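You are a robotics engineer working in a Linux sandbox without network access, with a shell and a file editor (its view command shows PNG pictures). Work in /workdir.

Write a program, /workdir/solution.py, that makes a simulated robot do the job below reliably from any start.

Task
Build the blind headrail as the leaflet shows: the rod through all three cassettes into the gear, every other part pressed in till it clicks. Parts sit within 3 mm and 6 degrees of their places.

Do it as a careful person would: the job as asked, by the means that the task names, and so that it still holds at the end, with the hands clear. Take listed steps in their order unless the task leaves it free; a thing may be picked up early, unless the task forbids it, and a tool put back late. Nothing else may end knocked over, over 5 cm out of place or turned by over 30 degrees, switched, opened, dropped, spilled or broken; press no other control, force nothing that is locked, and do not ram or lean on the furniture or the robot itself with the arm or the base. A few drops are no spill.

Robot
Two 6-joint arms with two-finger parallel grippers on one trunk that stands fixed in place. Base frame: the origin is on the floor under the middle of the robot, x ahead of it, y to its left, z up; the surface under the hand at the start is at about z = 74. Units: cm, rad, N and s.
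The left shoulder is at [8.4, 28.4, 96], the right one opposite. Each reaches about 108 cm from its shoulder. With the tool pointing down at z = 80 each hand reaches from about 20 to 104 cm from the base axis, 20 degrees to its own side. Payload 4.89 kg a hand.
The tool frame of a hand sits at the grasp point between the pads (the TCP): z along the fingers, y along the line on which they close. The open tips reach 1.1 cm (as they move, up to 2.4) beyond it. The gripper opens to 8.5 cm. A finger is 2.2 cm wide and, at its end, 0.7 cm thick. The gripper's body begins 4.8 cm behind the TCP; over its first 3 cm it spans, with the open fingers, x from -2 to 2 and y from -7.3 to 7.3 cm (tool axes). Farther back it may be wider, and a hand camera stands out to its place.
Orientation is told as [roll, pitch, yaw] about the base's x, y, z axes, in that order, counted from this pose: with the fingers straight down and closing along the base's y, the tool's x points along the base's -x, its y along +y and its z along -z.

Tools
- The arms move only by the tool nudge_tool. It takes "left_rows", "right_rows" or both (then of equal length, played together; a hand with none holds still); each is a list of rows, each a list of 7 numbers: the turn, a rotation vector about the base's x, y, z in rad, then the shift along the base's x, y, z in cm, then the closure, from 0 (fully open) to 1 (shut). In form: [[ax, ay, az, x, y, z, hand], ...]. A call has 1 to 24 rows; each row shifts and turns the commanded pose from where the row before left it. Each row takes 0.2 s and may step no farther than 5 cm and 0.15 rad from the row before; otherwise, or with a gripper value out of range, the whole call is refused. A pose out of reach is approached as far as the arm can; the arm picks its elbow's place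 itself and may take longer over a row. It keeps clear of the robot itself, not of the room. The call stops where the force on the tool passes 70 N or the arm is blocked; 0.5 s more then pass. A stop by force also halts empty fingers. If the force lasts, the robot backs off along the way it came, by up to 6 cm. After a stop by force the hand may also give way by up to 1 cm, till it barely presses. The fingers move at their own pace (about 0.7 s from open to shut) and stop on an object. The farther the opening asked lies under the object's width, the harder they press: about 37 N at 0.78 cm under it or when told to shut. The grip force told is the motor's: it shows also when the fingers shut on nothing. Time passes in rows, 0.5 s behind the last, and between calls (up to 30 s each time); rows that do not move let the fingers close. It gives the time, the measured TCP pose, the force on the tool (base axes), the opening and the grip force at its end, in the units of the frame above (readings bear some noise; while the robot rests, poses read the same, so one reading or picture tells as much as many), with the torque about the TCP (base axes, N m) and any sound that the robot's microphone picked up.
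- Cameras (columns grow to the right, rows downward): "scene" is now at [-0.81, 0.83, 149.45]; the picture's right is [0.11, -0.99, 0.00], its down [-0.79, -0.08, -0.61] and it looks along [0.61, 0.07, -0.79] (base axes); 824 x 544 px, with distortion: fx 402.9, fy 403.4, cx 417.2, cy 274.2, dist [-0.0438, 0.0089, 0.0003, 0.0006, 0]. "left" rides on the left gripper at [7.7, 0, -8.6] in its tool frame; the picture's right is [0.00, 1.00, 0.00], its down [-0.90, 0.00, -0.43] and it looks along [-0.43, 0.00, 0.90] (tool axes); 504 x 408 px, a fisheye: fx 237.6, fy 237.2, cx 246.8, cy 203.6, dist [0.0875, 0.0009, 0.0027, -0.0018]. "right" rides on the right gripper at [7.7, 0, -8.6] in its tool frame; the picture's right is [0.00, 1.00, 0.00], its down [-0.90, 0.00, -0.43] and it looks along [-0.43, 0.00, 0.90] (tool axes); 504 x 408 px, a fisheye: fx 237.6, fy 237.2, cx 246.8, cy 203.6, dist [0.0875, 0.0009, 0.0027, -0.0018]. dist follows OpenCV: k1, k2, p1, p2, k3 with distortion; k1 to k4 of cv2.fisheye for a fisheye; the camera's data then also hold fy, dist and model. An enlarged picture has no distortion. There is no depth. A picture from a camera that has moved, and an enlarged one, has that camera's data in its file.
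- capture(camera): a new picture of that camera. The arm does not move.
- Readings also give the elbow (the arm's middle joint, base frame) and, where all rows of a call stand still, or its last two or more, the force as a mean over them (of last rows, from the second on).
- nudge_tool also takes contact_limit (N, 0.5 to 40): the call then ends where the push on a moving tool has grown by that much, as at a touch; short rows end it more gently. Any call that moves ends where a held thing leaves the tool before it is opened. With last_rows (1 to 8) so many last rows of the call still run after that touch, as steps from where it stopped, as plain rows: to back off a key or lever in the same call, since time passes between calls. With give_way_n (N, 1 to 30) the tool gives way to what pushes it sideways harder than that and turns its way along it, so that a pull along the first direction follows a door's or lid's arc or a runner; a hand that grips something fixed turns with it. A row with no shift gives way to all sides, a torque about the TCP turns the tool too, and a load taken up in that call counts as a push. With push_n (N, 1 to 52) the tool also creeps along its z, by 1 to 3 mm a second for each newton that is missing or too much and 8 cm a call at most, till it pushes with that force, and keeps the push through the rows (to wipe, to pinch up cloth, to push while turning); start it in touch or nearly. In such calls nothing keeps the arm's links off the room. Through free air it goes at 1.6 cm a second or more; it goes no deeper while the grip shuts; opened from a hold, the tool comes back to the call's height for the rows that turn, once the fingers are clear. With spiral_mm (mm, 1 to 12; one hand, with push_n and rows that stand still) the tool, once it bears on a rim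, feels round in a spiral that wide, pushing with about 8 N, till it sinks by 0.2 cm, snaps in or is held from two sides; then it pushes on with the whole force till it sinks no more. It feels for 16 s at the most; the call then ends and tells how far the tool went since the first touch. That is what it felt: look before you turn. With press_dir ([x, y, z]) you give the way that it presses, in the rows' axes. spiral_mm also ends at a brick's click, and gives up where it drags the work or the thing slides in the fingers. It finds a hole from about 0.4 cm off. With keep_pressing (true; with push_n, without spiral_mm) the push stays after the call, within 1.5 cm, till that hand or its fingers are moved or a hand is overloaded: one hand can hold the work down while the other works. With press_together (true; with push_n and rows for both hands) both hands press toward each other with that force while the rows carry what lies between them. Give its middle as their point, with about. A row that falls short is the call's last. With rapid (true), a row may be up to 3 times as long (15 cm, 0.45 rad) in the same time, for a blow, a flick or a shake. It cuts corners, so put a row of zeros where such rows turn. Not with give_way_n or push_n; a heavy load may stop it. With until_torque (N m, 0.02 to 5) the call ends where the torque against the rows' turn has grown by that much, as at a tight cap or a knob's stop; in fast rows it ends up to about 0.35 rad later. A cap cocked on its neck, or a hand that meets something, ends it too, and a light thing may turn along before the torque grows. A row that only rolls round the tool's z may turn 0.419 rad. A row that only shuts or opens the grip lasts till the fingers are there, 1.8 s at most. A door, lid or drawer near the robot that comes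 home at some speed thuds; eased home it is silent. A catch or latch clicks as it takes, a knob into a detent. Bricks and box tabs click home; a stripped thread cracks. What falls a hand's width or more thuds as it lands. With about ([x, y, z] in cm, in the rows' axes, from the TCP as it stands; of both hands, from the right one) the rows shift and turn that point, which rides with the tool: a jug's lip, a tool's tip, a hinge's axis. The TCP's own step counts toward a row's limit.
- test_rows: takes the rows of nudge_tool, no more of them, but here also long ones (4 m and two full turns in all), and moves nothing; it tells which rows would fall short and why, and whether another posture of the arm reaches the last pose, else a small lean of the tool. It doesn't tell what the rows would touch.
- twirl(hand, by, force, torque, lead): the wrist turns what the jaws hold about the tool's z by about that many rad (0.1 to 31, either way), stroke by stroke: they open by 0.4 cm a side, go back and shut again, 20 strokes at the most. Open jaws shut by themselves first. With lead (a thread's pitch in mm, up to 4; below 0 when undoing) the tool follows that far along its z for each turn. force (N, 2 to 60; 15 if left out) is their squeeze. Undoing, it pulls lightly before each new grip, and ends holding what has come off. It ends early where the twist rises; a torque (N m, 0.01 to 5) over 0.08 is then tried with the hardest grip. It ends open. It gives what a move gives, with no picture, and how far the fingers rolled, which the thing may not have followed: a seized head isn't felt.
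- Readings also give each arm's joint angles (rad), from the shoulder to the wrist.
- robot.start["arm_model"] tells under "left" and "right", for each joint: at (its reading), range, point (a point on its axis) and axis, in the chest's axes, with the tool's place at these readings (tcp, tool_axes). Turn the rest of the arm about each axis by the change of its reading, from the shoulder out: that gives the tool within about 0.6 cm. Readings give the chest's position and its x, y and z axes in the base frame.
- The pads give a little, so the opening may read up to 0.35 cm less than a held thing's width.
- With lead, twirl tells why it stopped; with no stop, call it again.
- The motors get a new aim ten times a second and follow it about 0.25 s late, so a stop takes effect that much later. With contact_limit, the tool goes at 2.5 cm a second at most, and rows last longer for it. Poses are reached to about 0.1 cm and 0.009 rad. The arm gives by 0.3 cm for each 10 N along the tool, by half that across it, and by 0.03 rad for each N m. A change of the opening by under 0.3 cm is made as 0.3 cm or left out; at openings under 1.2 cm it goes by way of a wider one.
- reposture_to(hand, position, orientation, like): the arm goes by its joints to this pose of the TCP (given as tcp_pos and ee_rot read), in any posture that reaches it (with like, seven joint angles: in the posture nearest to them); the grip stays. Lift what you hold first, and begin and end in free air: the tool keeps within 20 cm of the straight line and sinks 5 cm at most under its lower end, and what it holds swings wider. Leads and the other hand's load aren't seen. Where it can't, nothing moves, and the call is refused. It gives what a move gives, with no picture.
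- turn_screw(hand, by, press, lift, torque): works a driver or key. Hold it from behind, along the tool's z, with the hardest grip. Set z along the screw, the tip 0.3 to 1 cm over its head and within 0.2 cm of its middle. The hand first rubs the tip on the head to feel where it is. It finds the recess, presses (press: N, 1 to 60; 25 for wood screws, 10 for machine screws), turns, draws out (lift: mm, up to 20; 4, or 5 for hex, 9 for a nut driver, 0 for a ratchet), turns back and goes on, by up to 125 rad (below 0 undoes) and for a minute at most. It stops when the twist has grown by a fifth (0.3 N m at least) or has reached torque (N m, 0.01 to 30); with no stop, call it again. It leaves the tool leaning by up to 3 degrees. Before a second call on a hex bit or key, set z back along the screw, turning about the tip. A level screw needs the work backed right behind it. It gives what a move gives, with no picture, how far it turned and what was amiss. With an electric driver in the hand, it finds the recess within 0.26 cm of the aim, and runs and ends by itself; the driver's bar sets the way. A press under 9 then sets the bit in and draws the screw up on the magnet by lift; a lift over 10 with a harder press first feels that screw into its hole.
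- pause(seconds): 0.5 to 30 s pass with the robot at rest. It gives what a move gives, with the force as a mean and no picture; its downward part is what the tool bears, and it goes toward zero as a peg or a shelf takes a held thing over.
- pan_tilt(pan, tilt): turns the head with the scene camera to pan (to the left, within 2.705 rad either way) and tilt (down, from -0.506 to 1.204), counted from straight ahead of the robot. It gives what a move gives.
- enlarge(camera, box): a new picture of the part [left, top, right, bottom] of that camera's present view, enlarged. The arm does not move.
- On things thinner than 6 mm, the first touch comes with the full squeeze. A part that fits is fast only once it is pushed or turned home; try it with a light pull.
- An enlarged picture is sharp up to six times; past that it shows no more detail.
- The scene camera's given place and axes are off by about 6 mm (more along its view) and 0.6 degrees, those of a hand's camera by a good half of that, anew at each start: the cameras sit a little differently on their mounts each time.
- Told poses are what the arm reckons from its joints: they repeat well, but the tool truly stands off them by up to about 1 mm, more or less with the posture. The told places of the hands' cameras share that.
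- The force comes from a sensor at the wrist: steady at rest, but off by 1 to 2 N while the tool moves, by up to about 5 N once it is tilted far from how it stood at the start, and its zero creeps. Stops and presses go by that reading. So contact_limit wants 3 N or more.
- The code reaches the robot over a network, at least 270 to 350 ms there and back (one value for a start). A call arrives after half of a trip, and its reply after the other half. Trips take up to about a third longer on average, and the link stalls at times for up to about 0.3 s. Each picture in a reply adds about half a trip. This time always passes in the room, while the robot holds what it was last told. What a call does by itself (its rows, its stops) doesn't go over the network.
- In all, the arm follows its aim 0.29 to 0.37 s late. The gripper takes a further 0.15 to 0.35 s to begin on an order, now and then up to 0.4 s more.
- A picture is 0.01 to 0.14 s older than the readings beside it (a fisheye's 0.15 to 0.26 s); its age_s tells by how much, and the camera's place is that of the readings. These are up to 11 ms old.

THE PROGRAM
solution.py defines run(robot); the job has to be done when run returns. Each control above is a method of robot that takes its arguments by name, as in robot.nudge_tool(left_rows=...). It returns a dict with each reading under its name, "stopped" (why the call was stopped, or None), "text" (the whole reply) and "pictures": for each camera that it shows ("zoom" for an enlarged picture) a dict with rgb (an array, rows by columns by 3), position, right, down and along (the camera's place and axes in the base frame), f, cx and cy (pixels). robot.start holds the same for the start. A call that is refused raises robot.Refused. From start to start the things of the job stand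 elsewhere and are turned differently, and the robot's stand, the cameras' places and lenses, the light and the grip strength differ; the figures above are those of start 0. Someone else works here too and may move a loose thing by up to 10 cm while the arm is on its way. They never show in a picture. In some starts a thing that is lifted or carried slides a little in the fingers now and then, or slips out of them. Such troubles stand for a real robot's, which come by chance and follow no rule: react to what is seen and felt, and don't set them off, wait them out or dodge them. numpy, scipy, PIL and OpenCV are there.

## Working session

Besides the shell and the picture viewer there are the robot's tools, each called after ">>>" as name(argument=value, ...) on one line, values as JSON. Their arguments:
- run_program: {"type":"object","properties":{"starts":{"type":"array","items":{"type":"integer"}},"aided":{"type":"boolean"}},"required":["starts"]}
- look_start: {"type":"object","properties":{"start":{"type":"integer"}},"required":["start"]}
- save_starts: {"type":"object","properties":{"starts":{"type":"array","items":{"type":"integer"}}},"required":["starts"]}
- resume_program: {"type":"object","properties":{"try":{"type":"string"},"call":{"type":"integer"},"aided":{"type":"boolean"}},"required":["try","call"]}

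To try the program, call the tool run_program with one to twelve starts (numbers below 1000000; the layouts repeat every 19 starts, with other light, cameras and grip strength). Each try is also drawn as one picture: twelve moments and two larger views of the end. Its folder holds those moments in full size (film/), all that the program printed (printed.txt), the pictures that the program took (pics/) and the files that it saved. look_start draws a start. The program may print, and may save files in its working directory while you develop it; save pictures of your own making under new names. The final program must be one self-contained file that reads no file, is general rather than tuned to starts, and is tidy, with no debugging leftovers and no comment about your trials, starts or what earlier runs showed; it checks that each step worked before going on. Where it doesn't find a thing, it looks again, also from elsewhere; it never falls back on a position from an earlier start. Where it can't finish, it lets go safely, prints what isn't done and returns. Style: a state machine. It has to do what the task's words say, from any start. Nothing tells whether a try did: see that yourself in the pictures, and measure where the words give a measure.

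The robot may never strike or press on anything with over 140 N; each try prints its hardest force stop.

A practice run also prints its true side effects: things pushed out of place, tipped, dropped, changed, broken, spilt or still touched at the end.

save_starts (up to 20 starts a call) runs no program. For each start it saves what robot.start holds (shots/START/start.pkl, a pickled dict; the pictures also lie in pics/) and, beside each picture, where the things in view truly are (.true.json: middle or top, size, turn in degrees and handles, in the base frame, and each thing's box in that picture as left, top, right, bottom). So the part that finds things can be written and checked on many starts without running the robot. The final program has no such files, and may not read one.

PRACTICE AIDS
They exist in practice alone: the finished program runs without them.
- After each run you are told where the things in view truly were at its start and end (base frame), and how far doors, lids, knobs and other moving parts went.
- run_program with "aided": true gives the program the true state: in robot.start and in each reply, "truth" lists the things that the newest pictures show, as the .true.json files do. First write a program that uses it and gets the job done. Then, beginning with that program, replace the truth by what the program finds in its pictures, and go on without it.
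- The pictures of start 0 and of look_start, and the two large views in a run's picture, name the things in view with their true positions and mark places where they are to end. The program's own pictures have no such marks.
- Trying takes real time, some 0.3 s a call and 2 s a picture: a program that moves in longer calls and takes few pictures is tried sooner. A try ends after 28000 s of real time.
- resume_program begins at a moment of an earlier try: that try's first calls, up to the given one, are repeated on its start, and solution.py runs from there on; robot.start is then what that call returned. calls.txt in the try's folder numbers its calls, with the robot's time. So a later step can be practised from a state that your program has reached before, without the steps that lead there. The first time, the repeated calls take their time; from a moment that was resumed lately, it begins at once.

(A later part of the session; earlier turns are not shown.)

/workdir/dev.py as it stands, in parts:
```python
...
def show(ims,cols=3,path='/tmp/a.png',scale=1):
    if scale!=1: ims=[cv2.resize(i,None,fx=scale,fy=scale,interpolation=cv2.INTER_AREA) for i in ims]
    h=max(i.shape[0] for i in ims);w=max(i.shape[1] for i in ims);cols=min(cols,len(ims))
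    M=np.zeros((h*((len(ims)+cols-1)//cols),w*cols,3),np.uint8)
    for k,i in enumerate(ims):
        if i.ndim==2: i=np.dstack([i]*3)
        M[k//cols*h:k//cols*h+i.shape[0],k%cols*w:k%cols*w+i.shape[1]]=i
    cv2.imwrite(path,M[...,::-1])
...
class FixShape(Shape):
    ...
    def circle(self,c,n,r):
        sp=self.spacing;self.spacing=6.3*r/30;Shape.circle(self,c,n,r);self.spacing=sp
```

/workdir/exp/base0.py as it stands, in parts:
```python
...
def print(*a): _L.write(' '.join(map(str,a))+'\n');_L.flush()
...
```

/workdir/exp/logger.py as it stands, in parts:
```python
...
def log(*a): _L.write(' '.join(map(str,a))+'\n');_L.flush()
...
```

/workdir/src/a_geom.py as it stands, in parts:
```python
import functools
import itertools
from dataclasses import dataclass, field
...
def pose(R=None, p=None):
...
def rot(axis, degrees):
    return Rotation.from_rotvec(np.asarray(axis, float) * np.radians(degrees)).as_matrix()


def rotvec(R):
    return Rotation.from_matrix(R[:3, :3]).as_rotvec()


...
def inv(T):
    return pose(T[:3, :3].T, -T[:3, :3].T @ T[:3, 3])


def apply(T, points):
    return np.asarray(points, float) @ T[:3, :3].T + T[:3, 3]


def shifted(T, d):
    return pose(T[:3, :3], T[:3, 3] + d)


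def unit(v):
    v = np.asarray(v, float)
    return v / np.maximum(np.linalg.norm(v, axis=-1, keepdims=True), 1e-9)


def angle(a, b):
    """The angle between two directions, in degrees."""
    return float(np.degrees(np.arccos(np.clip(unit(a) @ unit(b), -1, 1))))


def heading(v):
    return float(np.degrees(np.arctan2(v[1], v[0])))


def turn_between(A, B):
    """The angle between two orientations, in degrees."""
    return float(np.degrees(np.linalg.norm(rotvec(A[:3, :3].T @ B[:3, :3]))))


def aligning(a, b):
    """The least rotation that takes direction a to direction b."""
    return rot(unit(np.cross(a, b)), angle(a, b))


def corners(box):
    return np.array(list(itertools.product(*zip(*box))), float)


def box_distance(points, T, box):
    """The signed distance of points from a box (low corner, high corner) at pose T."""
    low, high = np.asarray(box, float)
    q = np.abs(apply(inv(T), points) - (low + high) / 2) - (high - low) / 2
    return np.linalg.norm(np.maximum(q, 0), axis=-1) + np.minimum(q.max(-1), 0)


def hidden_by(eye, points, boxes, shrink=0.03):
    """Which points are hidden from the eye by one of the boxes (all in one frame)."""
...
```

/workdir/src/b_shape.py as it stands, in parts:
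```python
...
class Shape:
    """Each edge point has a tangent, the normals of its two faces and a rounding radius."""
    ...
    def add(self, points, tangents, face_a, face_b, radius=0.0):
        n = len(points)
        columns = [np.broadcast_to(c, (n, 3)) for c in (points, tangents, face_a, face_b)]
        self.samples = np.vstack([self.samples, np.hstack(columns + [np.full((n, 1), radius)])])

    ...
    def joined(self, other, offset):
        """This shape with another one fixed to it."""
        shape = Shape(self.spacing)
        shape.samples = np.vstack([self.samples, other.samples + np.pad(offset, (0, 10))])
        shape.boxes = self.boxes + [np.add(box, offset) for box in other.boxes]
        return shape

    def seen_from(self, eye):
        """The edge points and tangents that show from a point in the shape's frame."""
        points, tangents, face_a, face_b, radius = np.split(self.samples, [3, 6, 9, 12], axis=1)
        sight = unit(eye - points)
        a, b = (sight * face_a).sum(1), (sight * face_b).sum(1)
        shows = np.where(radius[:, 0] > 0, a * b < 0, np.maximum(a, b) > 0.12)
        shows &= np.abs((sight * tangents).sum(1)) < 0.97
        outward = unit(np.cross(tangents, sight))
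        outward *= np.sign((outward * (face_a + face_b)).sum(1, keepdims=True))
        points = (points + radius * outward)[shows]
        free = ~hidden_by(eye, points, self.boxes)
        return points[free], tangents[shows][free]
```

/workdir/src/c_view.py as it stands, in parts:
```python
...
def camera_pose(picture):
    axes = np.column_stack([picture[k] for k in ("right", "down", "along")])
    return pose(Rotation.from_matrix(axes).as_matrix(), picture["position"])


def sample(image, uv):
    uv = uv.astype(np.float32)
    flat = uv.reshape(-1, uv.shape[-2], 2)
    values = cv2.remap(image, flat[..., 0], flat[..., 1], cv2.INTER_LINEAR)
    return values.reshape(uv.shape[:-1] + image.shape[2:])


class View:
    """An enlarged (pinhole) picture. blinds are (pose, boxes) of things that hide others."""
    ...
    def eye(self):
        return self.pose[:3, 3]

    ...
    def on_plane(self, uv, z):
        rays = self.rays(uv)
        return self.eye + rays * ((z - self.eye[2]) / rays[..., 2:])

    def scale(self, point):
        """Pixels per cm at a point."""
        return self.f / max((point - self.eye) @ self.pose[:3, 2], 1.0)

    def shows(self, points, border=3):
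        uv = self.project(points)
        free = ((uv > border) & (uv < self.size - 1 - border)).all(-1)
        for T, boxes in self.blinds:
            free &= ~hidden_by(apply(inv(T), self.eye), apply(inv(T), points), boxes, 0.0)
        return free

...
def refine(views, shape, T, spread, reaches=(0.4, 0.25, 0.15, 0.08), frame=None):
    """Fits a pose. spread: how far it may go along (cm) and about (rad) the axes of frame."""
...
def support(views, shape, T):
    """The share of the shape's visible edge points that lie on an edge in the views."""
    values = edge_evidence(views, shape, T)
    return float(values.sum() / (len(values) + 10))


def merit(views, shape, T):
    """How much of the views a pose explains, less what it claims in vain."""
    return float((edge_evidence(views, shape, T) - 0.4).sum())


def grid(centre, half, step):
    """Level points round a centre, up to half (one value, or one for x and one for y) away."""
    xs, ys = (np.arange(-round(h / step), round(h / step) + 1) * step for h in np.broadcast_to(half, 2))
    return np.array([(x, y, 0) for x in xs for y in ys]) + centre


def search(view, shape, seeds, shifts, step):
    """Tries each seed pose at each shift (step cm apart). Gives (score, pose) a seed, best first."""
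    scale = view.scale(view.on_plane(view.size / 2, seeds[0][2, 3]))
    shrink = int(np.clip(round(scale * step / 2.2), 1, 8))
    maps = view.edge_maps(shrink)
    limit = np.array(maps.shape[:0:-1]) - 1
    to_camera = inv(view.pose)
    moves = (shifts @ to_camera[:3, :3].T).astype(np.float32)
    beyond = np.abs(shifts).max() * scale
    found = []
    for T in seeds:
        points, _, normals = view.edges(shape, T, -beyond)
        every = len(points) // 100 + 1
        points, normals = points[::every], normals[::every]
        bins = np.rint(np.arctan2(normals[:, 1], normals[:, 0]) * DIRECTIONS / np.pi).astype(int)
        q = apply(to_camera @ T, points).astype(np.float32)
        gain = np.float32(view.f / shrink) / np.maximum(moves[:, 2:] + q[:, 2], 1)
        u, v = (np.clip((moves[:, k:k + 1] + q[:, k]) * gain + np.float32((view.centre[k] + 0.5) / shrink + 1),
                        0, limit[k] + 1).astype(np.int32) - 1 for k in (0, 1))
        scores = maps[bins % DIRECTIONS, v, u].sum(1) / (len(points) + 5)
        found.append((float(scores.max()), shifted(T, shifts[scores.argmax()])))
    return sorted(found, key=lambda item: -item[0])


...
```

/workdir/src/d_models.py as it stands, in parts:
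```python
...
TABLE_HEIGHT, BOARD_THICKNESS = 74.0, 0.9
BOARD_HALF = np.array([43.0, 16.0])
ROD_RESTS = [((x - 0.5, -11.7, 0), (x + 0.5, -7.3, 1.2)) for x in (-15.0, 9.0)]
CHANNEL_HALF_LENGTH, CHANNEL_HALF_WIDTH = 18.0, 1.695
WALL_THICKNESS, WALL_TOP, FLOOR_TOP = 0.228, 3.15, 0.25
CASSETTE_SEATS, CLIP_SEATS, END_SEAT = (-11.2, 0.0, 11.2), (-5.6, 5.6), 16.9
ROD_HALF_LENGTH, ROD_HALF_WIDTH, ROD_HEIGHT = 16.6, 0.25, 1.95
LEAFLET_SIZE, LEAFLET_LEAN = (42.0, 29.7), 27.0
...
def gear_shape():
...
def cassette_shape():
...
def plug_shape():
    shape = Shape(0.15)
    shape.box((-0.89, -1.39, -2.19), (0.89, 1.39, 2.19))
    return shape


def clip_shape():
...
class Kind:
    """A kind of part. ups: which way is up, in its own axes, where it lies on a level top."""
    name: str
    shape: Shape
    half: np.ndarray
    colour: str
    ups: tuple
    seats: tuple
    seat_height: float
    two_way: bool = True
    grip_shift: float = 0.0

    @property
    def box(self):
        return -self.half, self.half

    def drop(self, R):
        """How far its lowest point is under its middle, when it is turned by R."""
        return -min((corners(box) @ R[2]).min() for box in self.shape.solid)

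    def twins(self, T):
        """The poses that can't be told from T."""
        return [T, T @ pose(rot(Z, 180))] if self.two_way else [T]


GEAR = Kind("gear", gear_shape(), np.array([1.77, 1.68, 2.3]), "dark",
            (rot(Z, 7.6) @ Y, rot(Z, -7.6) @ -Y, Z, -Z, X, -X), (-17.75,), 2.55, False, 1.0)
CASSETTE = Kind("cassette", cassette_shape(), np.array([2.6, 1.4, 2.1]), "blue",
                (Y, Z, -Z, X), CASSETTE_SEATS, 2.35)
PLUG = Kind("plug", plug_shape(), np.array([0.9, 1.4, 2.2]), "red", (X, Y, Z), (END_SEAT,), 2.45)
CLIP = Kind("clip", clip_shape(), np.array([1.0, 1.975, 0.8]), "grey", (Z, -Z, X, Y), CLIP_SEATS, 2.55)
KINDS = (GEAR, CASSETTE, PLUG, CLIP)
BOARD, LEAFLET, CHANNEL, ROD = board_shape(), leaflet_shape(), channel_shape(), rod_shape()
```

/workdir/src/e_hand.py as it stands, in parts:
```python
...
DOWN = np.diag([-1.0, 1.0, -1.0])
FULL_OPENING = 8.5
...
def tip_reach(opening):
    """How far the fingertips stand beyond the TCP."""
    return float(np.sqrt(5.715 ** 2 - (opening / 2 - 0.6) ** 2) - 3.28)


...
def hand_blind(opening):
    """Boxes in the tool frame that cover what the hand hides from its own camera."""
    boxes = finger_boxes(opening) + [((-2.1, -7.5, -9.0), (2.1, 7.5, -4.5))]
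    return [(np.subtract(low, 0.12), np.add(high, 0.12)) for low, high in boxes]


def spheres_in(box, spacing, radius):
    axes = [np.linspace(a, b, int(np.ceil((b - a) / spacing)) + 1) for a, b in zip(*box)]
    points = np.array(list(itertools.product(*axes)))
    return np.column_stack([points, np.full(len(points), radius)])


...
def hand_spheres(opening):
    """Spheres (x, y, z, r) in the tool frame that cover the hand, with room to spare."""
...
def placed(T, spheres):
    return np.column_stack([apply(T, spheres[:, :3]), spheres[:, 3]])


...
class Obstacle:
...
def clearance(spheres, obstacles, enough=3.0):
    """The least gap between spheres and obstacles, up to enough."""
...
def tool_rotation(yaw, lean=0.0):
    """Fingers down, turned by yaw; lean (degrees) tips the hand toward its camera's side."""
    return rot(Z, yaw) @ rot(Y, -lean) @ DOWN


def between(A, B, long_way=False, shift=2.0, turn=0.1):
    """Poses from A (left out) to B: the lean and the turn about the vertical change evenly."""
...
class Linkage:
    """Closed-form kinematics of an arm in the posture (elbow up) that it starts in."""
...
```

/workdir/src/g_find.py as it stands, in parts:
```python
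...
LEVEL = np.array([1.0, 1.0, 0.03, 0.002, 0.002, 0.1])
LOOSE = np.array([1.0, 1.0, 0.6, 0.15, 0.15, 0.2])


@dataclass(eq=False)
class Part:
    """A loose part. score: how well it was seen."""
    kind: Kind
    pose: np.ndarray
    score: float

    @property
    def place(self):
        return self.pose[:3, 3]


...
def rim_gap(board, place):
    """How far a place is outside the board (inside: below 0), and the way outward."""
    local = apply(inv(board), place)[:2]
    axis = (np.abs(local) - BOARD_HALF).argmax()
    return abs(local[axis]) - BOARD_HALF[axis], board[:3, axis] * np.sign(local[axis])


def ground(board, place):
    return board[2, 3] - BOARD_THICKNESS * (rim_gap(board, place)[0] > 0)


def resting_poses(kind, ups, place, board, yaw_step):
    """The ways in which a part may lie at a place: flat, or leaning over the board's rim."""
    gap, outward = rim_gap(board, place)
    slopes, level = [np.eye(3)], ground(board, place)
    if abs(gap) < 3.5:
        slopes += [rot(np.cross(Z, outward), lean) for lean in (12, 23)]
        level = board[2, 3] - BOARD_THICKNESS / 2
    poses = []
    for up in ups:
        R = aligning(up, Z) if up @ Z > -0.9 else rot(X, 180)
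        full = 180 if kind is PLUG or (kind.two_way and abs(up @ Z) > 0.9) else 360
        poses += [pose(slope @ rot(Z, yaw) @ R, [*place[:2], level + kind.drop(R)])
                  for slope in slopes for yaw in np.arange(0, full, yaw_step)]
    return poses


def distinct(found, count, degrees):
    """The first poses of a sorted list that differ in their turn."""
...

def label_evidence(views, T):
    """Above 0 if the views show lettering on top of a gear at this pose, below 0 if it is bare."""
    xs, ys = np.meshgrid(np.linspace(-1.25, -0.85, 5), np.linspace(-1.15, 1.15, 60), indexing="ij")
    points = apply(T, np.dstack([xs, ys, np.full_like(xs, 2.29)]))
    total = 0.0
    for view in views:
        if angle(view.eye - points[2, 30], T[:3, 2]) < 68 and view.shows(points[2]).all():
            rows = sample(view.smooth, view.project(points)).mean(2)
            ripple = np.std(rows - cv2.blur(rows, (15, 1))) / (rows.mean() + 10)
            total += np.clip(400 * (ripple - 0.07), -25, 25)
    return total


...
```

```bash
cd /workdir && cp -r src /tmp/src_ctx2 && python3 - <<'E'
import re
def sub(path, old, new, count=1):
    s=open(path).read(); assert old in s,(path,old); open(path,'w').write(s.replace(old,new,count))
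sub('src/a_geom.py','import functools\n','import enum\nimport functools\n')
sub('src/a_geom.py','''def unit(v):''','''def turned(T, axis, degrees):
    """The pose turned about its own origin; the axis is given in the outer frame."""
    return pose(rot(axis, degrees) @ T[:3, :3], T[:3, 3])


def distance(A, B):
    return float(np.linalg.norm(A[:3, 3] - B[:3, 3]))


def unit(v):''')
sub('src/a_geom.py','''def corners(box):''','''def nearest_axis(v):
    k = np.abs(v).argmax()
    return np.eye(3)[k] * np.sign(v[k])


def standing_on(up):
    """A rotation that makes a thing's own direction up point upward."""
    return aligning(up, Z) if up @ Z > -0.9 else rot(X, 180)


def cube(half):
    return np.full(3, -half), np.full(3, half)


def corners(box):''')
sub('src/b_shape.py','''    def seen_from(self, eye):''','''    def crosswise(self):
        """Only those edges that tell the shape's place along its x."""
        shape = Shape(self.spacing)
        shape.samples, shape.boxes = self.samples[np.abs(self.samples[:, 3]) < 0.7], self.boxes
        return shape

    def seen_from(self, eye):''')
sub('src/c_view.py','''    scale = view.scale(view.on_plane(view.size / 2, seeds[0][2, 3]))
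''','''    scale = view.scale(seeds[0][:3, 3]) if shape.small else view.scale(view.on_plane(view.size / 2, seeds[0][2, 3]))
''')
sub('src/c_view.py','''    scale = view.scale(seeds[0][:3, 3]) if shape.small else view.scale(view.on_plane(view.size / 2, seeds[0][2, 3]))
''','''    scale = view.scale(view.on_plane(view.size / 2, seeds[0][2, 3]))
''')
sub('src/g_find.py','''        R = aligning(up, Z) if up @ Z > -0.9 else rot(X, 180)
''','''        R = standing_on(up)
''')
sub('src/g_find.py','''    """A loose part. score: how well it was seen."""
    kind: Kind
    pose: np.ndarray
    score: float

    @property
    def place(self):
        return self.pose[:3, 3]
''','''    """A loose part. score: how well it was seen; sure: a hand's camera has told how it lies."""
    kind: Kind
    pose: np.ndarray
    score: float
    sure: bool = False

    @property
    def place(self):
        return self.pose[:3, 3]

    @property
    def up(self):
        """Its own axis that points upward."""
        return nearest_axis(self.pose[2, :3])
''')
sub('src/g_find.py','''def label_evidence(views, T):''','''def find_again(view, shape, T, reach, turn, spread):
    """The pose of a thing that should lie within reach (cm) and turn (degrees) of T."""
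    seeds = [turned(T, Z, yaw) for yaw in np.linspace(-turn, turn, 7)]
    best = search(view, shape, seeds, grid(np.zeros(3), reach, reach / 10), reach / 10)[0][1]
    return max((refine([view], shape, start, spread) for start in (T, best)),
               key=lambda found: merit([view], shape, found))


def find_held(view, shape, T):
    """The pose of a held part, which may have slid and turned between the pads."""
    x, y, z = view.tool[:3, :3].T
    seeds = [turned(T, y, swing) for swing in range(-48, 49, 8)]
    shifts = grid(np.zeros(3), 1.8, 0.15)[:, :2] @ (x, z)
    starts = [T] + distinct(search(view, shape, seeds, shifts, 0.15), 3, 4)
    poses = [refine([view], shape, start, IN_HAND, (0.3, 0.2, 0.12, 0.07), view.tool) for start in starts]
    merits = [merit([view], shape, found) for found in poses]
    merits[0] += 5
    return poses[int(np.argmax(merits))]


def find_rail(view, rail, T):
    """The pose of the channel in a close view; None if it isn't near T."""
    marks = rail.crosswise()
    T = find_again(view, rail, T, 1.0, 2.4, ON_BOARD)
    starts = [shifted(T, along * T[:3, 0]) for along in np.arange(-1.2, 1.21, 0.1)]
    best = max(starts, key=lambda start: merit([view], marks, start))
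    T = refine([view], rail, best, ON_BOARD, (0.15, 0.1, 0.06))
    return T if support([view], rail, T) > 0.45 and support([view], marks, T) > 0.3 else None


def floor_darkness(views, channel, end):
    """How much darker the channel's floor is at one end (-1 or 1) than farther in."""
    ratios = []
    for view in views:
        levels = []
        for x in (16.9, 14.9):
            points = grid((end * x, 0, FLOOR_TOP), (0.6, 1.0), 0.1)
            free = ~hidden_by(apply(inv(channel), view.eye), points, CHANNEL.boxes)
            points = apply(channel, points[free])
            points = points[view.shows(points)]
            if len(points) > 40:
                levels.append(np.median(sample(view.smooth, view.project(points))) + 5)
        if len(levels) == 2:
            ratios.append(np.log(levels[1] / levels[0]))
    return float(np.median(ratios)) if ratios else 0.0


def label_evidence(views, T):''')
sub('src/g_find.py','''LOOSE = np.array([1.0, 1.0, 0.6, 0.15, 0.15, 0.2])
''','''LOOSE = np.array([1.0, 1.0, 0.6, 0.15, 0.15, 0.2])
ON_BOARD = np.array([0.5, 0.5, 0.08, 0.002, 0.002, 0.03])
IN_HAND = np.array([0.4, 0.1, 0.4, 0.005, 0.12, 0.005])
''')
s=open('src/g_find.py').read().rstrip('\n')+'\n\n\n'; open('src/g_find.py','w').write(s)
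E
cat > src/f_arm.py <<'E'


class Trouble(Exception):
    """A step didn't go as planned."""


def enlarge(robot, name, lens, camera, points):
    """Enlarges the box that the points take in a camera's plain picture."""
    q = apply(inv(camera), points)
    q[:, 2] = np.maximum(q[:, 2], 1.0)
    matrix = np.array([[lens["f"], 0, lens["cx"]], [0, lens.get("fy", lens["f"]), lens["cy"]], [0, 0, 1]])
    project = cv2.fisheye.projectPoints if lens.get("model") == "fisheye" else cv2.projectPoints
    distortion = np.array(lens.get("dist", np.zeros(4)), float)
    uv = project(q[None], np.zeros(3), np.zeros(3), matrix, distortion)[0].reshape(-1, 2)
    size = np.array(np.shape(lens["rgb"])[1::-1])
    low = np.clip(uv.min(0), 0, size - 40)
    high = np.clip(uv.max(0), low + 40, size)
    return robot.enlarge(camera=name, box=[int(v) for v in (*low, *high)])["pictures"]["zoom"]


class Head:
    """The scene camera."""

    def __init__(self, robot):
        self.robot, self.lens, self.correction = robot, None, np.eye(4)

    def turn_to(self, pan, tilt):
        self.robot.pan_tilt(pan=pan, tilt=tilt)
        self.lens = self.robot.capture(camera="scene")["pictures"]["scene"]

    def look(self, points):
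        picture = enlarge(self.robot, "scene", self.lens, camera_pose(self.lens), points)
        return View(picture, self.correction)

    def overview(self):
        rows, columns = np.shape(self.lens["rgb"])[:2]
        reply = self.robot.enlarge(camera="scene", box=[40, 0, columns - 40, rows - 44])
        return View(reply["pictures"]["zoom"], self.correction)

    def tiles(self, board):
        """Close views that together cover the board and the table round it."""
        return [self.look(apply(board, corners(((x0, y0, -0.9), (x1, y1, 3.1)))))
                for y0, y1 in ((-21, 9), (3, 38)) for x0, x1 in ((15, 58), (-21, 21), (-58, -15))]


class Arm:
    """One arm with its hand and camera. aim is the pose that it was last told to take."""

    def __init__(self, robot, name):
        self.robot, self.name = robot, name
        start = robot.start
        self.linkage = Linkage(start["arm_model"][name], np.array(start["chest position"]))
        self.read(start)
        self.aim = self.pose
        self.asked_opening = self.opening
        self.lens = start["pictures"][name]
        self.mount = inv(self.pose) @ camera_pose(self.lens)
        self.correction = np.eye(4)
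        self.home = pose(DOWN, (42, np.copysign(47, self.linkage.base[1]), 104))
        self.load = np.zeros((0, 4))
        self.clicked = False

    def read(self, reply):
        R = Rotation.from_euler("xyz", reply[self.name + "_ee_rot"]).as_matrix() @ DOWN
        self.pose = pose(R, reply[self.name + "_tcp_pos"])
        self.opening = reply[self.name + "_grip_width"]
        self.force = np.array(reply[self.name + "_wrist_force"])

    def rows(self, poses):
        closure = float(np.clip(1 - self.asked_opening / FULL_OPENING, 0, 1))
        return [[*map(float, rotvec(B @ inv(A))), *map(float, B[:3, 3] - A[:3, 3]), closure]
                for A, B in zip([self.aim] + poses, poses)]

    def follow(self, poses, **options):
        """Goes through the poses, one a row. Returns why it stopped early, or None."""
        for first in range(0, len(poses), 24):
            chunk = poses[first:first + 24]
            reply = self.robot.nudge_tool(**{self.name + "_rows": self.rows(chunk)}, **options)
            self.read(reply)
            heard = reply["text"].lower().partition("heard")[2]
            self.clicked |= "snap" in heard or "click" in heard
            self.aim = chunk[-1]
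            give = 1.6 + 0.05 * np.linalg.norm(self.force)
            astray = distance(self.pose, self.aim) > give or turn_between(self.pose, self.aim) > 6
            if reply["stopped"] or astray:
                self.aim = self.pose
                return reply["stopped"] or "it fell short"
        return None

    def move(self, goal, step=1.5, **options):
        """Goes straight to a pose, by step cm a row."""
        poses = between(self.aim, goal, shift=step, turn=min(0.1, 0.1 * step))
        return self.follow(poses + [goal], **options)

    def go(self, goal, step=1.5):
        """Like move, through what should be free air."""
        stopped = self.move(goal, step)
        if stopped:
            raise Trouble(f"the {self.name} hand was stopped: {stopped}")

    def steer(self, goal, step=0.15, limit=4):
        """A careful move that also makes up for the hand's present miss. True if it met something."""
        self.aim = self.pose
        return self.move(goal, step, contact_limit=limit) is not None

    def set_opening(self, opening):
        if abs(opening - self.asked_opening) > 0.05:
            self.asked_opening = opening
            self.follow([self.aim] * 3)

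    def carry(self, box, hold):
        """Notes the room that a held thing takes; hold is its pose in the tool frame."""
        self.load = placed(hold, spheres_in(box, 0.9, 0.1))

    def let_go(self, opening):
        self.set_opening(min(opening, FULL_OPENING))
        self.load = np.zeros((0, 4))

    def room(self, T, obstacles, opening=None):
        """The gap that the arm leaves at a pose, as it is or with an empty hand so far open."""
        posture = self.linkage.posture(T)
        if posture is None:
            return -np.inf
        if opening is None:
            spheres = np.vstack([hand_spheres(round(self.opening, 1)), self.load])
        else:
            spheres = hand_spheres(round(opening, 1))
        return min(clearance(posture[1], obstacles), clearance(placed(T, spheres), obstacles))

    def can_follow(self, poses, obstacles, gap):
        postures = [self.linkage.posture(T) for T in poses]
        if any(p is None for p in postures):
            return False
        if np.abs(np.diff([p[0] for p in postures])).max(initial=0) > 90:
            return False
        return all(self.room(T, obstacles) >= gap for T in poses)

    def accepts(self, poses):
        """Asks the robot whether it would keep clear of itself."""
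        picks = np.unique(np.linspace(0, len(poses) - 1, min(len(poses), 24)).round().astype(int))
        try:
            reply = self.robot.test_rows(**{self.name + "_rows": self.rows([poses[i] for i in picks])})
        except self.robot.Refused:
            return False
        return "would fall short" not in reply["text"]

    def route(self, goal, obstacles, then=()):
        """A clear way to the goal, as one pose a row, or None. The poses of then must work too."""
        start = self.aim
        gap = min(1.5, self.room(goal, obstacles) - 0.1, self.room(start, obstacles) - 0.1)
        if not np.isfinite(gap):
            return None
        stride = np.clip(2 * gap + 0.7, 1.5, 3.5)
        hub = self.linkage.base * (1, 0.35, 1) + (46, 0, 0)
        ways = [[]]
        for height in max(start[2, 3], goal[2, 3]) + np.array([0, 3, 7, 14]):
            a, b = (shifted(T, (height - T[2, 3]) * Z) for T in (start, goal))
            ways += [[a, b], [a, pose(goal[:3, :3], a[:3, 3]), b], [a, pose(start[:3, :3], b[:3, 3]), b],
                     [a] + [pose(T[:3, :3], [*hub[:2], height]) for T in (start, goal)] + [b]]
        refusals = 0
        for way, long_way in itertools.product(ways, (False, True)):
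            stops = [start] + way + [goal]
            legs = [between(A, B, long_way and turn_between(A, B) > 1, stride, 0.125)
                    for A, B in zip(stops, stops[1:]) if not np.allclose(A, B)]
            poses = [T for leg in legs for T in leg + leg[-1:]] or [goal]
            if refusals < 8 and self.can_follow([start] + poses, obstacles, gap):
                if self.accepts(poses + list(then)):
                    return poses
                refusals += 1
        return None

    def travel(self, goal, obstacles, then=()):
        """Goes to the goal by a clear way. False if there is none."""
        poses = self.route(goal, obstacles, then)
        if poses is None:
            return False
        stopped = self.follow(poses)
        if stopped:
            raise Trouble(f"the {self.name} hand was stopped on its way: {stopped}")
        self.aim = pose(self.aim[:3, :3], (self.aim[:3, 3] + self.pose[:3, 3]) / 2)
        return True

    def vantage(self, target, yaw, lean, away):
        """The pose from which the camera looks at a point, from so far away."""
        R = tool_rotation(yaw, lean)
        return pose(R, target - R @ apply(self.mount, away * Z))

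    def look(self, points):
        """An enlarged picture of the part of the view that holds the points."""
        picture = enlarge(self.robot, self.name, self.lens, self.pose @ self.mount, points)
        view = View(picture, self.correction)
        view.tool = view.told @ inv(self.mount)
        view.blinds.append((view.tool, hand_blind(self.opening)))
        return view


E
cat > src/h_bench.py <<'E'
# ----------------------------------------------------------------------------------------------
# What is known of the bench, and the ways to pick a part up and to put it down.
# ----------------------------------------------------------------------------------------------

APPROACH, LIFT = 6.0, 6.5
CHANNEL_BOX = ((-CHANNEL_HALF_LENGTH, -1.8, 0), (CHANNEL_HALF_LENGTH, 1.8, 3.4))
ROD_BOX = ROD.solid[0]
ROD_RUN_UP = ((CHANNEL_HALF_LENGTH, -3.0, -1.0), (53.0, 3.0, 6.0))
WALLS = [((-90, -60, -75), (-70, 100, 120)), ((-90, 61, -75), (90, 80, 120))]


class Bench:
    """The poses of the board, the leaflet, the channel, the loose rod and the loose parts."""

    def __init__(self):
        self.board = self.leaflet = self.channel = self.rod = None
        self.loose = []
        self.rail, self.rail_boxes = CHANNEL, [CHANNEL_BOX]

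    def mount(self, shape, box, offset):
        self.rail = self.rail.joined(shape, offset)
        self.rail_boxes.append(np.add(box, offset))

    def level(self, T):
        """A pose laid flat on the board."""
        return pose(rot(Z, heading(T[:3, 0])), [*T[:2, 3], self.board[2, 3]])

    def sheet(self, depth):
        """The pose and the box of the leaflet."""
        width, height = LEAFLET_SIZE
        return (self.leaflet @ pose(rot(Y, LEAFLET_LEAN)),
                ((-0.3, -width / 2, 0), (depth, width / 2, height)))

    def blinds(self):
        return [(self.channel, self.rail_boxes), (self.sheet(0.3)[0], [self.sheet(0.3)[1]])]

    def known(self):
        """(pose, box) of all that isn't a loose part."""
        found = [(T, box) for T, boxes in self.blinds() for box in boxes]
        found += [(self.board, box) for box in ROD_RESTS]
        return found + ([] if self.rod is None else [(self.rod, ROD_BOX)])

    def things(self, without=None):
        """The obstacles on the table and round it."""
        found = [Obstacle(self.board, box, 0.25) for box in ROD_RESTS + WALLS]
        found += [Obstacle(self.channel, box, 0.1) for box in self.rail_boxes]
        found.append(Obstacle(*self.sheet(9.0), 0.8))
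        if self.rod is not None and without is not ROD:
            found.append(Obstacle(self.rod, ROD_BOX, 0.25))
        return found + [Obstacle(p.pose, p.kind.box, 0.1 if p.sure else 0.3)
                        for p in self.loose if p is not without]

    def obstacles(self, without=None):
        if self.board is None:
            return [Obstacle(pose(), ((25, -100, 0), (130, 100, TABLE_HEIGHT + 8)))]
        x, y = BOARD_HALF + 0.3
        return self.things(without) + [
            Obstacle(self.board, ((-66, -21, -75), (66, 61, -BOARD_THICKNESS))),
            Obstacle(self.board, ((-x, -y, -1), (x, y, 0)))]

    def free_spots(self, near, without=None):
        """Level places with room for a part, the handiest first."""
        spots = apply(self.board, grid((0, 10, 1), (56, 22), 2.0))
        things = self.things(without) + [Obstacle(self.channel, ROD_RUN_UP)]
        room = np.min([box_distance(spots, o.pose, o.box) - o.margin for o in things], axis=0)
        good = (room > 4.5) & np.array([abs(rim_gap(self.board, s)[0]) > 3.9 for s in spots])
        cost = (np.linalg.norm(spots - near, axis=1) - 6 * np.minimum(room, 8)
                + 0.7 * np.linalg.norm(spots - self.channel[:3, 3], axis=1))
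        chosen = []
        for spot in spots[good][cost[good].argsort()]:
            if len(chosen) < 14 and all(np.linalg.norm(spot - other) > 5 for other in chosen):
                chosen.append(spot)
        return chosen


@dataclass(eq=False)
class Grasp:
    """A way to hold a part. tool: the tool's pose in the part's frame."""
    tool: np.ndarray
    width: float
    opening: float


def grasp_at(tips, approach, closing, width, gap):
    R = np.column_stack([np.cross(closing, approach), closing, approach])
    return Grasp(pose(R, tips - approach * tip_reach(width)), width, width + 2 * gap)


def mounting_grasps(kind):
    """From above, by the sides, with the tips above the channel's walls."""
    tips = np.array([kind.grip_shift, 0, kind.half[2] - kind.grip_depth])
    return [grasp_at(tips, -Z, side * Y, kind.grip_width, gap)
            for gap in (0.9, 0.5, 0.3) for side in ((-1, 1) if kind.two_way else (-1,))]


def moving_grasps(kind, up, to):
    """Grasps on a part whose axis up points upward, that can put it down with the axis to upward."""
    if up @ to > 0.5:
        closings = [np.roll(up, k) for k in (1, 2)]
        ways = [(c, np.cross(c, up), lean) for lean in (0, 20, -20, 38, -38) for c in closings]
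    else:
        ways = [(np.cross(up, to), to, lean) for lean in (38, 45, 52, 31, 59)]
    grasps = []
    for gap, depth, (closing, toward, lean) in itertools.product(
            (0.9, 0.5, 0.3), (0.6, 0.3, 0.0, -0.3, -0.6, -1.0), ways):
        approach = -(np.cos(np.radians(lean)) * up + np.sin(np.radians(lean)) * toward)
        overlap = depth + (kind.half / np.maximum(np.abs(approach), 1e-3)).min()
        if overlap > 0.7 and not (kind is CLIP and abs(closing @ Z) > 0.5):
            width = 2 * abs(kind.half @ closing)
            sides = sorted((-1, 1), key=lambda side: -side * np.cross(closing, approach) @ toward)
            grasps += [grasp_at(depth * approach, approach, side * closing, width, gap) for side in sides]
    return grasps


def backed_off(T, way=APPROACH):
    return shifted(T, -way * T[:3, 2])


def has_room(arm, T, grasp, obstacles):
    """Whether the hand can come to T and leave it, open along its fingers and shut straight up."""
    checks = [(T, grasp.width, 0.15), (T, grasp.opening, 0.15), (backed_off(T), grasp.opening, 0.8)]
    checks += [(backed_off(T, way), grasp.opening, 0.15) for way in (1.5, 3.5)]
    checks += [(shifted(T, up * Z), grasp.width, 0.15) for up in (1.5, 3.5, LIFT)]
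    return all(arm.room(at, obstacles, opening) >= gap for at, opening, gap in checks)


def direct_steps(part):
    """(axis to stand on top, grasps) for what brings a part nearer to its seat; None: mount it."""
    if part.up @ Z > 0.5:
        return [(None, mounting_grasps(part.kind))]
    tops = [Z] if part.up @ Z > -0.5 else [X, -X, Y, -Y] if part.kind in (CLIP, PLUG) else [Y, -Y]
    return [(to, moving_grasps(part.kind, part.up, to)) for to in tops]


def placings(bench, arm, part, grasp, to):
    """Poses in which the arm can put a part down so that it can go on with it, the handiest first."""
    obstacles = bench.obstacles(part)
    R = standing_on(to)
    for spot in bench.free_spots(part.place, part):
        height = ground(bench.board, spot) + part.kind.drop(R)
        poses = [pose(rot(Z, yaw) @ R, [*spot[:2], height]) for yaw in range(0, 360, 30)]
        for T in sorted(poses, key=lambda T: turn_between(T @ grasp.tool, DOWN)
                        + turn_between(T @ grasp.tool, part.pose @ grasp.tool)):
            if has_room(arm, T @ grasp.tool, grasp, obstacles) and any(
                    has_room(arm, T @ g.tool, g, obstacles)
                    for _, grasps in direct_steps(Part(part.kind, T, 1.0))
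                    for g in grasps[:len(grasps) // 3]):
                yield T


def picks(bench, arms, part, aside):
    """(arm, grasp, axis to stand on top) for each way to go on with a part, the best first."""
    obstacles = bench.obstacles(part)
    steps = [] if aside else direct_steps(part)
    for to, grasps in steps + [(part.up, moving_grasps(part.kind, part.up, part.up))]:
        misses = 0
        for grasp, arm in itertools.product(grasps, arms):
            if misses < 12 and has_room(arm, part.pose @ grasp.tool, grasp, obstacles):
                if to is None or next(placings(bench, arm, part, grasp, to), None) is not None:
                    yield arm, grasp, to
                else:
                    misses += 1


E
python3 - <<'E'
def sub(path, old, new, count=1):
    s=open(path).read(); assert old in s,(path,old); open(path,'w').write(s.replace(old,new,count))
sub('/workdir/src/d_models.py','''    seats: tuple
    seat_height: float
    two_way: bool = True
    grip_shift: float = 0.0
''','''    seat_height: float
    two_way: bool = True
    grip_width: float = 2.8
    grip_depth: float = 1.05
    grip_shift: float = 0.0
    entry_shift: float = 0.0
    press_opening: float = 0.0
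''')
s=open('/workdir/src/d_models.py').read()
i=s.index('GEAR = Kind(');j=s.index('KINDS = ')
s=s[:i]+'''GEAR = Kind("gear", gear_shape(), np.array([1.77, 1.68, 2.3]), "dark",
            (rot(Z, 7.6) @ Y, rot(Z, -7.6) @ -Y, Z, -Z, X, -X), 2.55,
            two_way=False, grip_shift=1.1, entry_shift=-0.25)
CASSETTE = Kind("cassette", cassette_shape(), np.array([2.6, 1.4, 2.1]), "blue", (Y, Z, -Z, X), 2.35,
                press_opening=2.0)
PLUG = Kind("plug", plug_shape(), np.array([0.9, 1.4, 2.2]), "red", (X, Y, Z), 2.45, entry_shift=0.15)
CLIP = Kind("clip", clip_shape(), np.array([1.0, 1.975, 0.8]), "grey", (Z, -Z, X, Y), 2.55,
            grip_width=3.95, grip_depth=1.2)
'''+s[j:]
s=s.replace('CASSETTE_SEATS, CLIP_SEATS, END_SEAT = (-11.2, 0.0, 11.2), (-5.6, 5.6), 16.9','GEAR_SEAT, CASSETTE_SEATS, PLUG_SEAT, CLIP_SEATS = -17.75, (-11.2, 0.0, 11.2), 16.9, (-5.6, 5.6)')
open('/workdir/src/d_models.py','w').write(s)
E
cat > /tmp/t4.py <<'E'
exec(open('/workdir/dev.py').read())
import time,sys
s=pickle.load(open('/workdir/runs/011_start1/calls.pkl','rb'))
class R: start=s
arms=[Arm(R,'left'),Arm(R,'right')]
L={**pickle.load(open('/tmp/layoutsa.pkl','rb')),**pickle.load(open('/tmp/layoutsb.pkl','rb'))}
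K={k.name:k for k in KINDS}
for n,l in L.items():
    b=Bench();b.board,b.channel,b.leaflet,b.rod=l['B'],l['C'],l['Lf'],l['R']
    b.loose=[Part(K[k],T,1) for k,T in l['parts']]
    t0=time.time();out=[]
    for p0 in b.loose:
        T0=p0.pose
        for flip in ((0,1) if p0.kind is not CLIP else (0,)):
            p0.pose=T0@pose(rot(X,180*flip))
            A=sorted(arms,key=lambda a:abs(a.linkage.base[1]-p0.place[1]))
            r=next(picks(b,A,p0,False),None)
            if r is None: out.append(p0.kind.name[:2]+':NONE');continue
            a,g,to=r
            G=p0.pose@g.tool
            tag='M' if to is None else 'SHIFT' if to@p0.up>.5 else 't'
            out.append('%s:%s%s%d%s'%(p0.kind.name[:2],tag,a.name[0].upper() if a is not A[0] else '',angle(G[:3,2],-Z),'' if g.opening-g.width>1.7 else '/%.1f'%((g.opening-g.width)/2)))
        p0.pose=T0
    print(n,'%.1fs'%(time.time()-t0),' '.join(out))
E
OMP_NUM_THREADS=1 python3 /tmp/t4.py
```

```text
0 1.3s cl:M13 ge:t39 ge:tR38 pl:t54 pl:t14 ca:t37 ca:t31 ca:SHIFT1 ca:t37 ca:t30 ca:t38 cl:M3
1 1.5s ca:t37 ca:t38 pl:t37 pl:SHIFT0 ge:t38 ge:tR38 cl:SHIFT13 ca:tL38 ca:t37 cl:NONE ca:t38 ca:t37
2 1.5s ca:t37 ca:t38 pl:SHIFT1 pl:SHIFT1 ca:t37 ca:t38 cl:M0 ge:t38 ge:tR38 cl:MR0 ca:t30 ca:SHIFT13
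3 2.3s pl:SHIFT1 pl:SHIFT1 ca:t37 ca:t38 ge:t38 ge:t38 cl:M0 cl:M0 ca:SHIFT0 ca:t30 ca:t38 ca:t37
4 1.3s pl:tL37 pl:t38 ca:t37 ca:t31 ca:t31 ca:tR37 cl:M0 ca:t37 ca:t38 cl:SHIFT1 ge:t38 ge:tR38
5 2.3s cl:NONE ca:t30 ca:t31 ca:t37 ca:t38 ca:SHIFT12 ca:t26 cl:M0 pl:tL48 pl:tL27 ge:t39 ge:tR32
6 0.9s pl:t37 pl:t38 cl:SHIFT7 ca:t38 ca:tR37 ca:t42 ca:t34 ge:t38 ge:t38 cl:M0 ca:t38 ca:t37
7 1.2s ca:t49 ca:t28 ca:t37 ca:t38 ca:t38 ca:t37 pl:t31/0.5 pl:t37 cl:M0 cl:SHIFT3 ge:t29 ge:SHIFT13
8 1.6s pl:t38 pl:t37 cl:M0 ca:SHIFT0 ca:t37 cl:SHIFT3 ca:t32 ca:t37 ca:t30 ca:tL38 ge:tR39 ge:t37
9 1.0s ge:t38 ge:t31 ca:t37 ca:t38 ca:t38 ca:t37 ca:t24 ca:t51 pl:t31 pl:t30 cl:SHIFT18 cl:MR0
10 1.0s ca:t37 ca:t38 pl:t38 pl:t37 cl:M0/0.5 cl:SHIFT7 ca:t23 ca:t52 ca:t31 ca:t37 ge:t38 ge:t38
11 1.1s cl:M14 ca:t51 ca:t24 ca:t37 ca:t38 ca:t38 ca:t37 cl:M0 ge:t26 ge:SHIFT14 pl:t44 pl:tR31
12 1.1s cl:M0 ca:SHIFT8 ca:t35 ca:t30 ca:t46 ge:t52 ge:tR45 cl:M14 ca:t38 ca:SHIFT0 pl:t29 pl:t38
13 2.0s ca:t37 ca:tL38 pl:SHIFT0 pl:SHIFT0 ca:t37 ca:tL31 ca:t37 ca:t38 cl:M0 cl:NONE ge:t38 ge:t31
14 1.9s pl:t31 pl:tL45 ca:SHIFT0 ca:SHIFT0 ge:t38 ge:t31/0.3 ca:t38 ca:t37 ca:t31 ca:t30 cl:M0 cl:M0
15 3.5s pl:t37 pl:t38 ca:t37 ca:t38 cl:NONE ca:t37 ca:t38 ca:t31 ca:SHIFT9 ge:t32 ge:SHIFT8 cl:M10
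16 1.4s pl:t38 pl:t37 ca:tL38 ca:t37 ca:SHIFT15 ca:t23 cl:SHIFT4 ca:t38 ca:SHIFT0 cl:SHIFT0 ge:t45 ge:SHIFT6
17 2.1s ca:t32 ca:t29 ca:t37 ca:SHIFT0 pl:SHIFT0 pl:SHIFT0 cl:M0/0.3 ge:t38 ge:SHIFT7 ca:tL37 ca:t38 cl:SHIFT15
18 0.8s ca:t37 ca:t38 pl:t30 pl:t31 cl:M2 ca:t37 ca:tL38 ge:t37 ge:t39 cl:SHIFT0 ca:tL37 ca:tL38
```

```bash
cd /workdir && cat > /tmp/t5.py <<'E'
exec(open('/workdir/dev.py').read())
s=pickle.load(open('/workdir/runs/011_start1/calls.pkl','rb'))
class R: start=s
arms=[Arm(R,'left'),Arm(R,'right')]
L={**pickle.load(open('/tmp/layoutsa.pkl','rb')),**pickle.load(open('/tmp/layoutsb.pkl','rb'))}
K={k.name:k for k in KINDS}
ims=[]
for n,l in L.items():
    b=Bench();b.board,b.channel,b.leaflet,b.rod=l['B'],l['C'],l['Lf'],l['R']
    b.loose=[Part(K[k],T,1) for k,T in l['parts']]
    im=np.full((270,450,3),255,np.uint8)
    def px(P):
        q=apply(inv(b.board),P);return np.int32(np.c_[225+3.6*q[:,0],190-3.6*q[:,1]])
    for o in b.obstacles()[:-2]+b.obstacles()[-1:]:
        cv2.polylines(im,[cv2.convexHull(px(apply(o.pose,corners(o.box))))],True,(0,0,0),1)
    for p in b.loose:
        cv2.fillConvexPoly(im,cv2.convexHull(px(apply(p.pose,corners(p.kind.box)))),dict(gear=(0,0,0),cassette=(0,0,255),plug=(255,0,0),clip=(0,160,0))[p.kind.name])
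    for sp in b.free_spots(b.channel[:3,3]): cv2.circle(im,tuple(map(int,px(sp[None])[0])),2,(255,0,255),-1)
    cv2.putText(im,str(n),(5,20),0,.7,(0,0,0),2);ims.append(im)
    for p in b.loose:
        if p.kind is CLIP:
            obs=b.obstacles(p);g=mounting_grasps(CLIP)[0];T=p.pose@g.tool
            gaps=[clearance(placed(T,hand_spheres(round(g.opening,1))),[o]) for o in obs]
            if min(gaps)<.15: print(n,p.place,'tilt %d'%angle(p.pose[:3,2],Z),[(k-len(obs),round(x,2)) for k,x in enumerate(gaps) if x<.15])
show(ims,4)
E
python3 /tmp/t5.py
```

```text
1 [43.068 23.514 75.133] tilt 8 [(-1, np.float64(-0.18))]
5 [46.013 -2.901 74.916] tilt 0 [(-9, np.float64(0.1)), (-1, np.float64(-0.1))]
10 [55.83  11.293 75.699] tilt 0 [(-11, np.float64(-0.05))]
13 [62.08  19.312 75.103] tilt 15 [(-2, np.float64(0.08)), (-1, np.float64(0.02))]
15 [33.857 23.349 74.943] tilt 13 [(-2, np.float64(-0.01)), (-1, np.float64(-0.15))]
16 [50.213 12.942 75.699] tilt 0 [(-15, np.float64(-0.53)), (-9, np.float64(-0.03))]
17 [60.173  2.144 75.699] tilt 0 [(-9, np.float64(-0.18))]
17 [82.444 26.157 75.123] tilt 15 [(-2, np.float64(0.09))]
```

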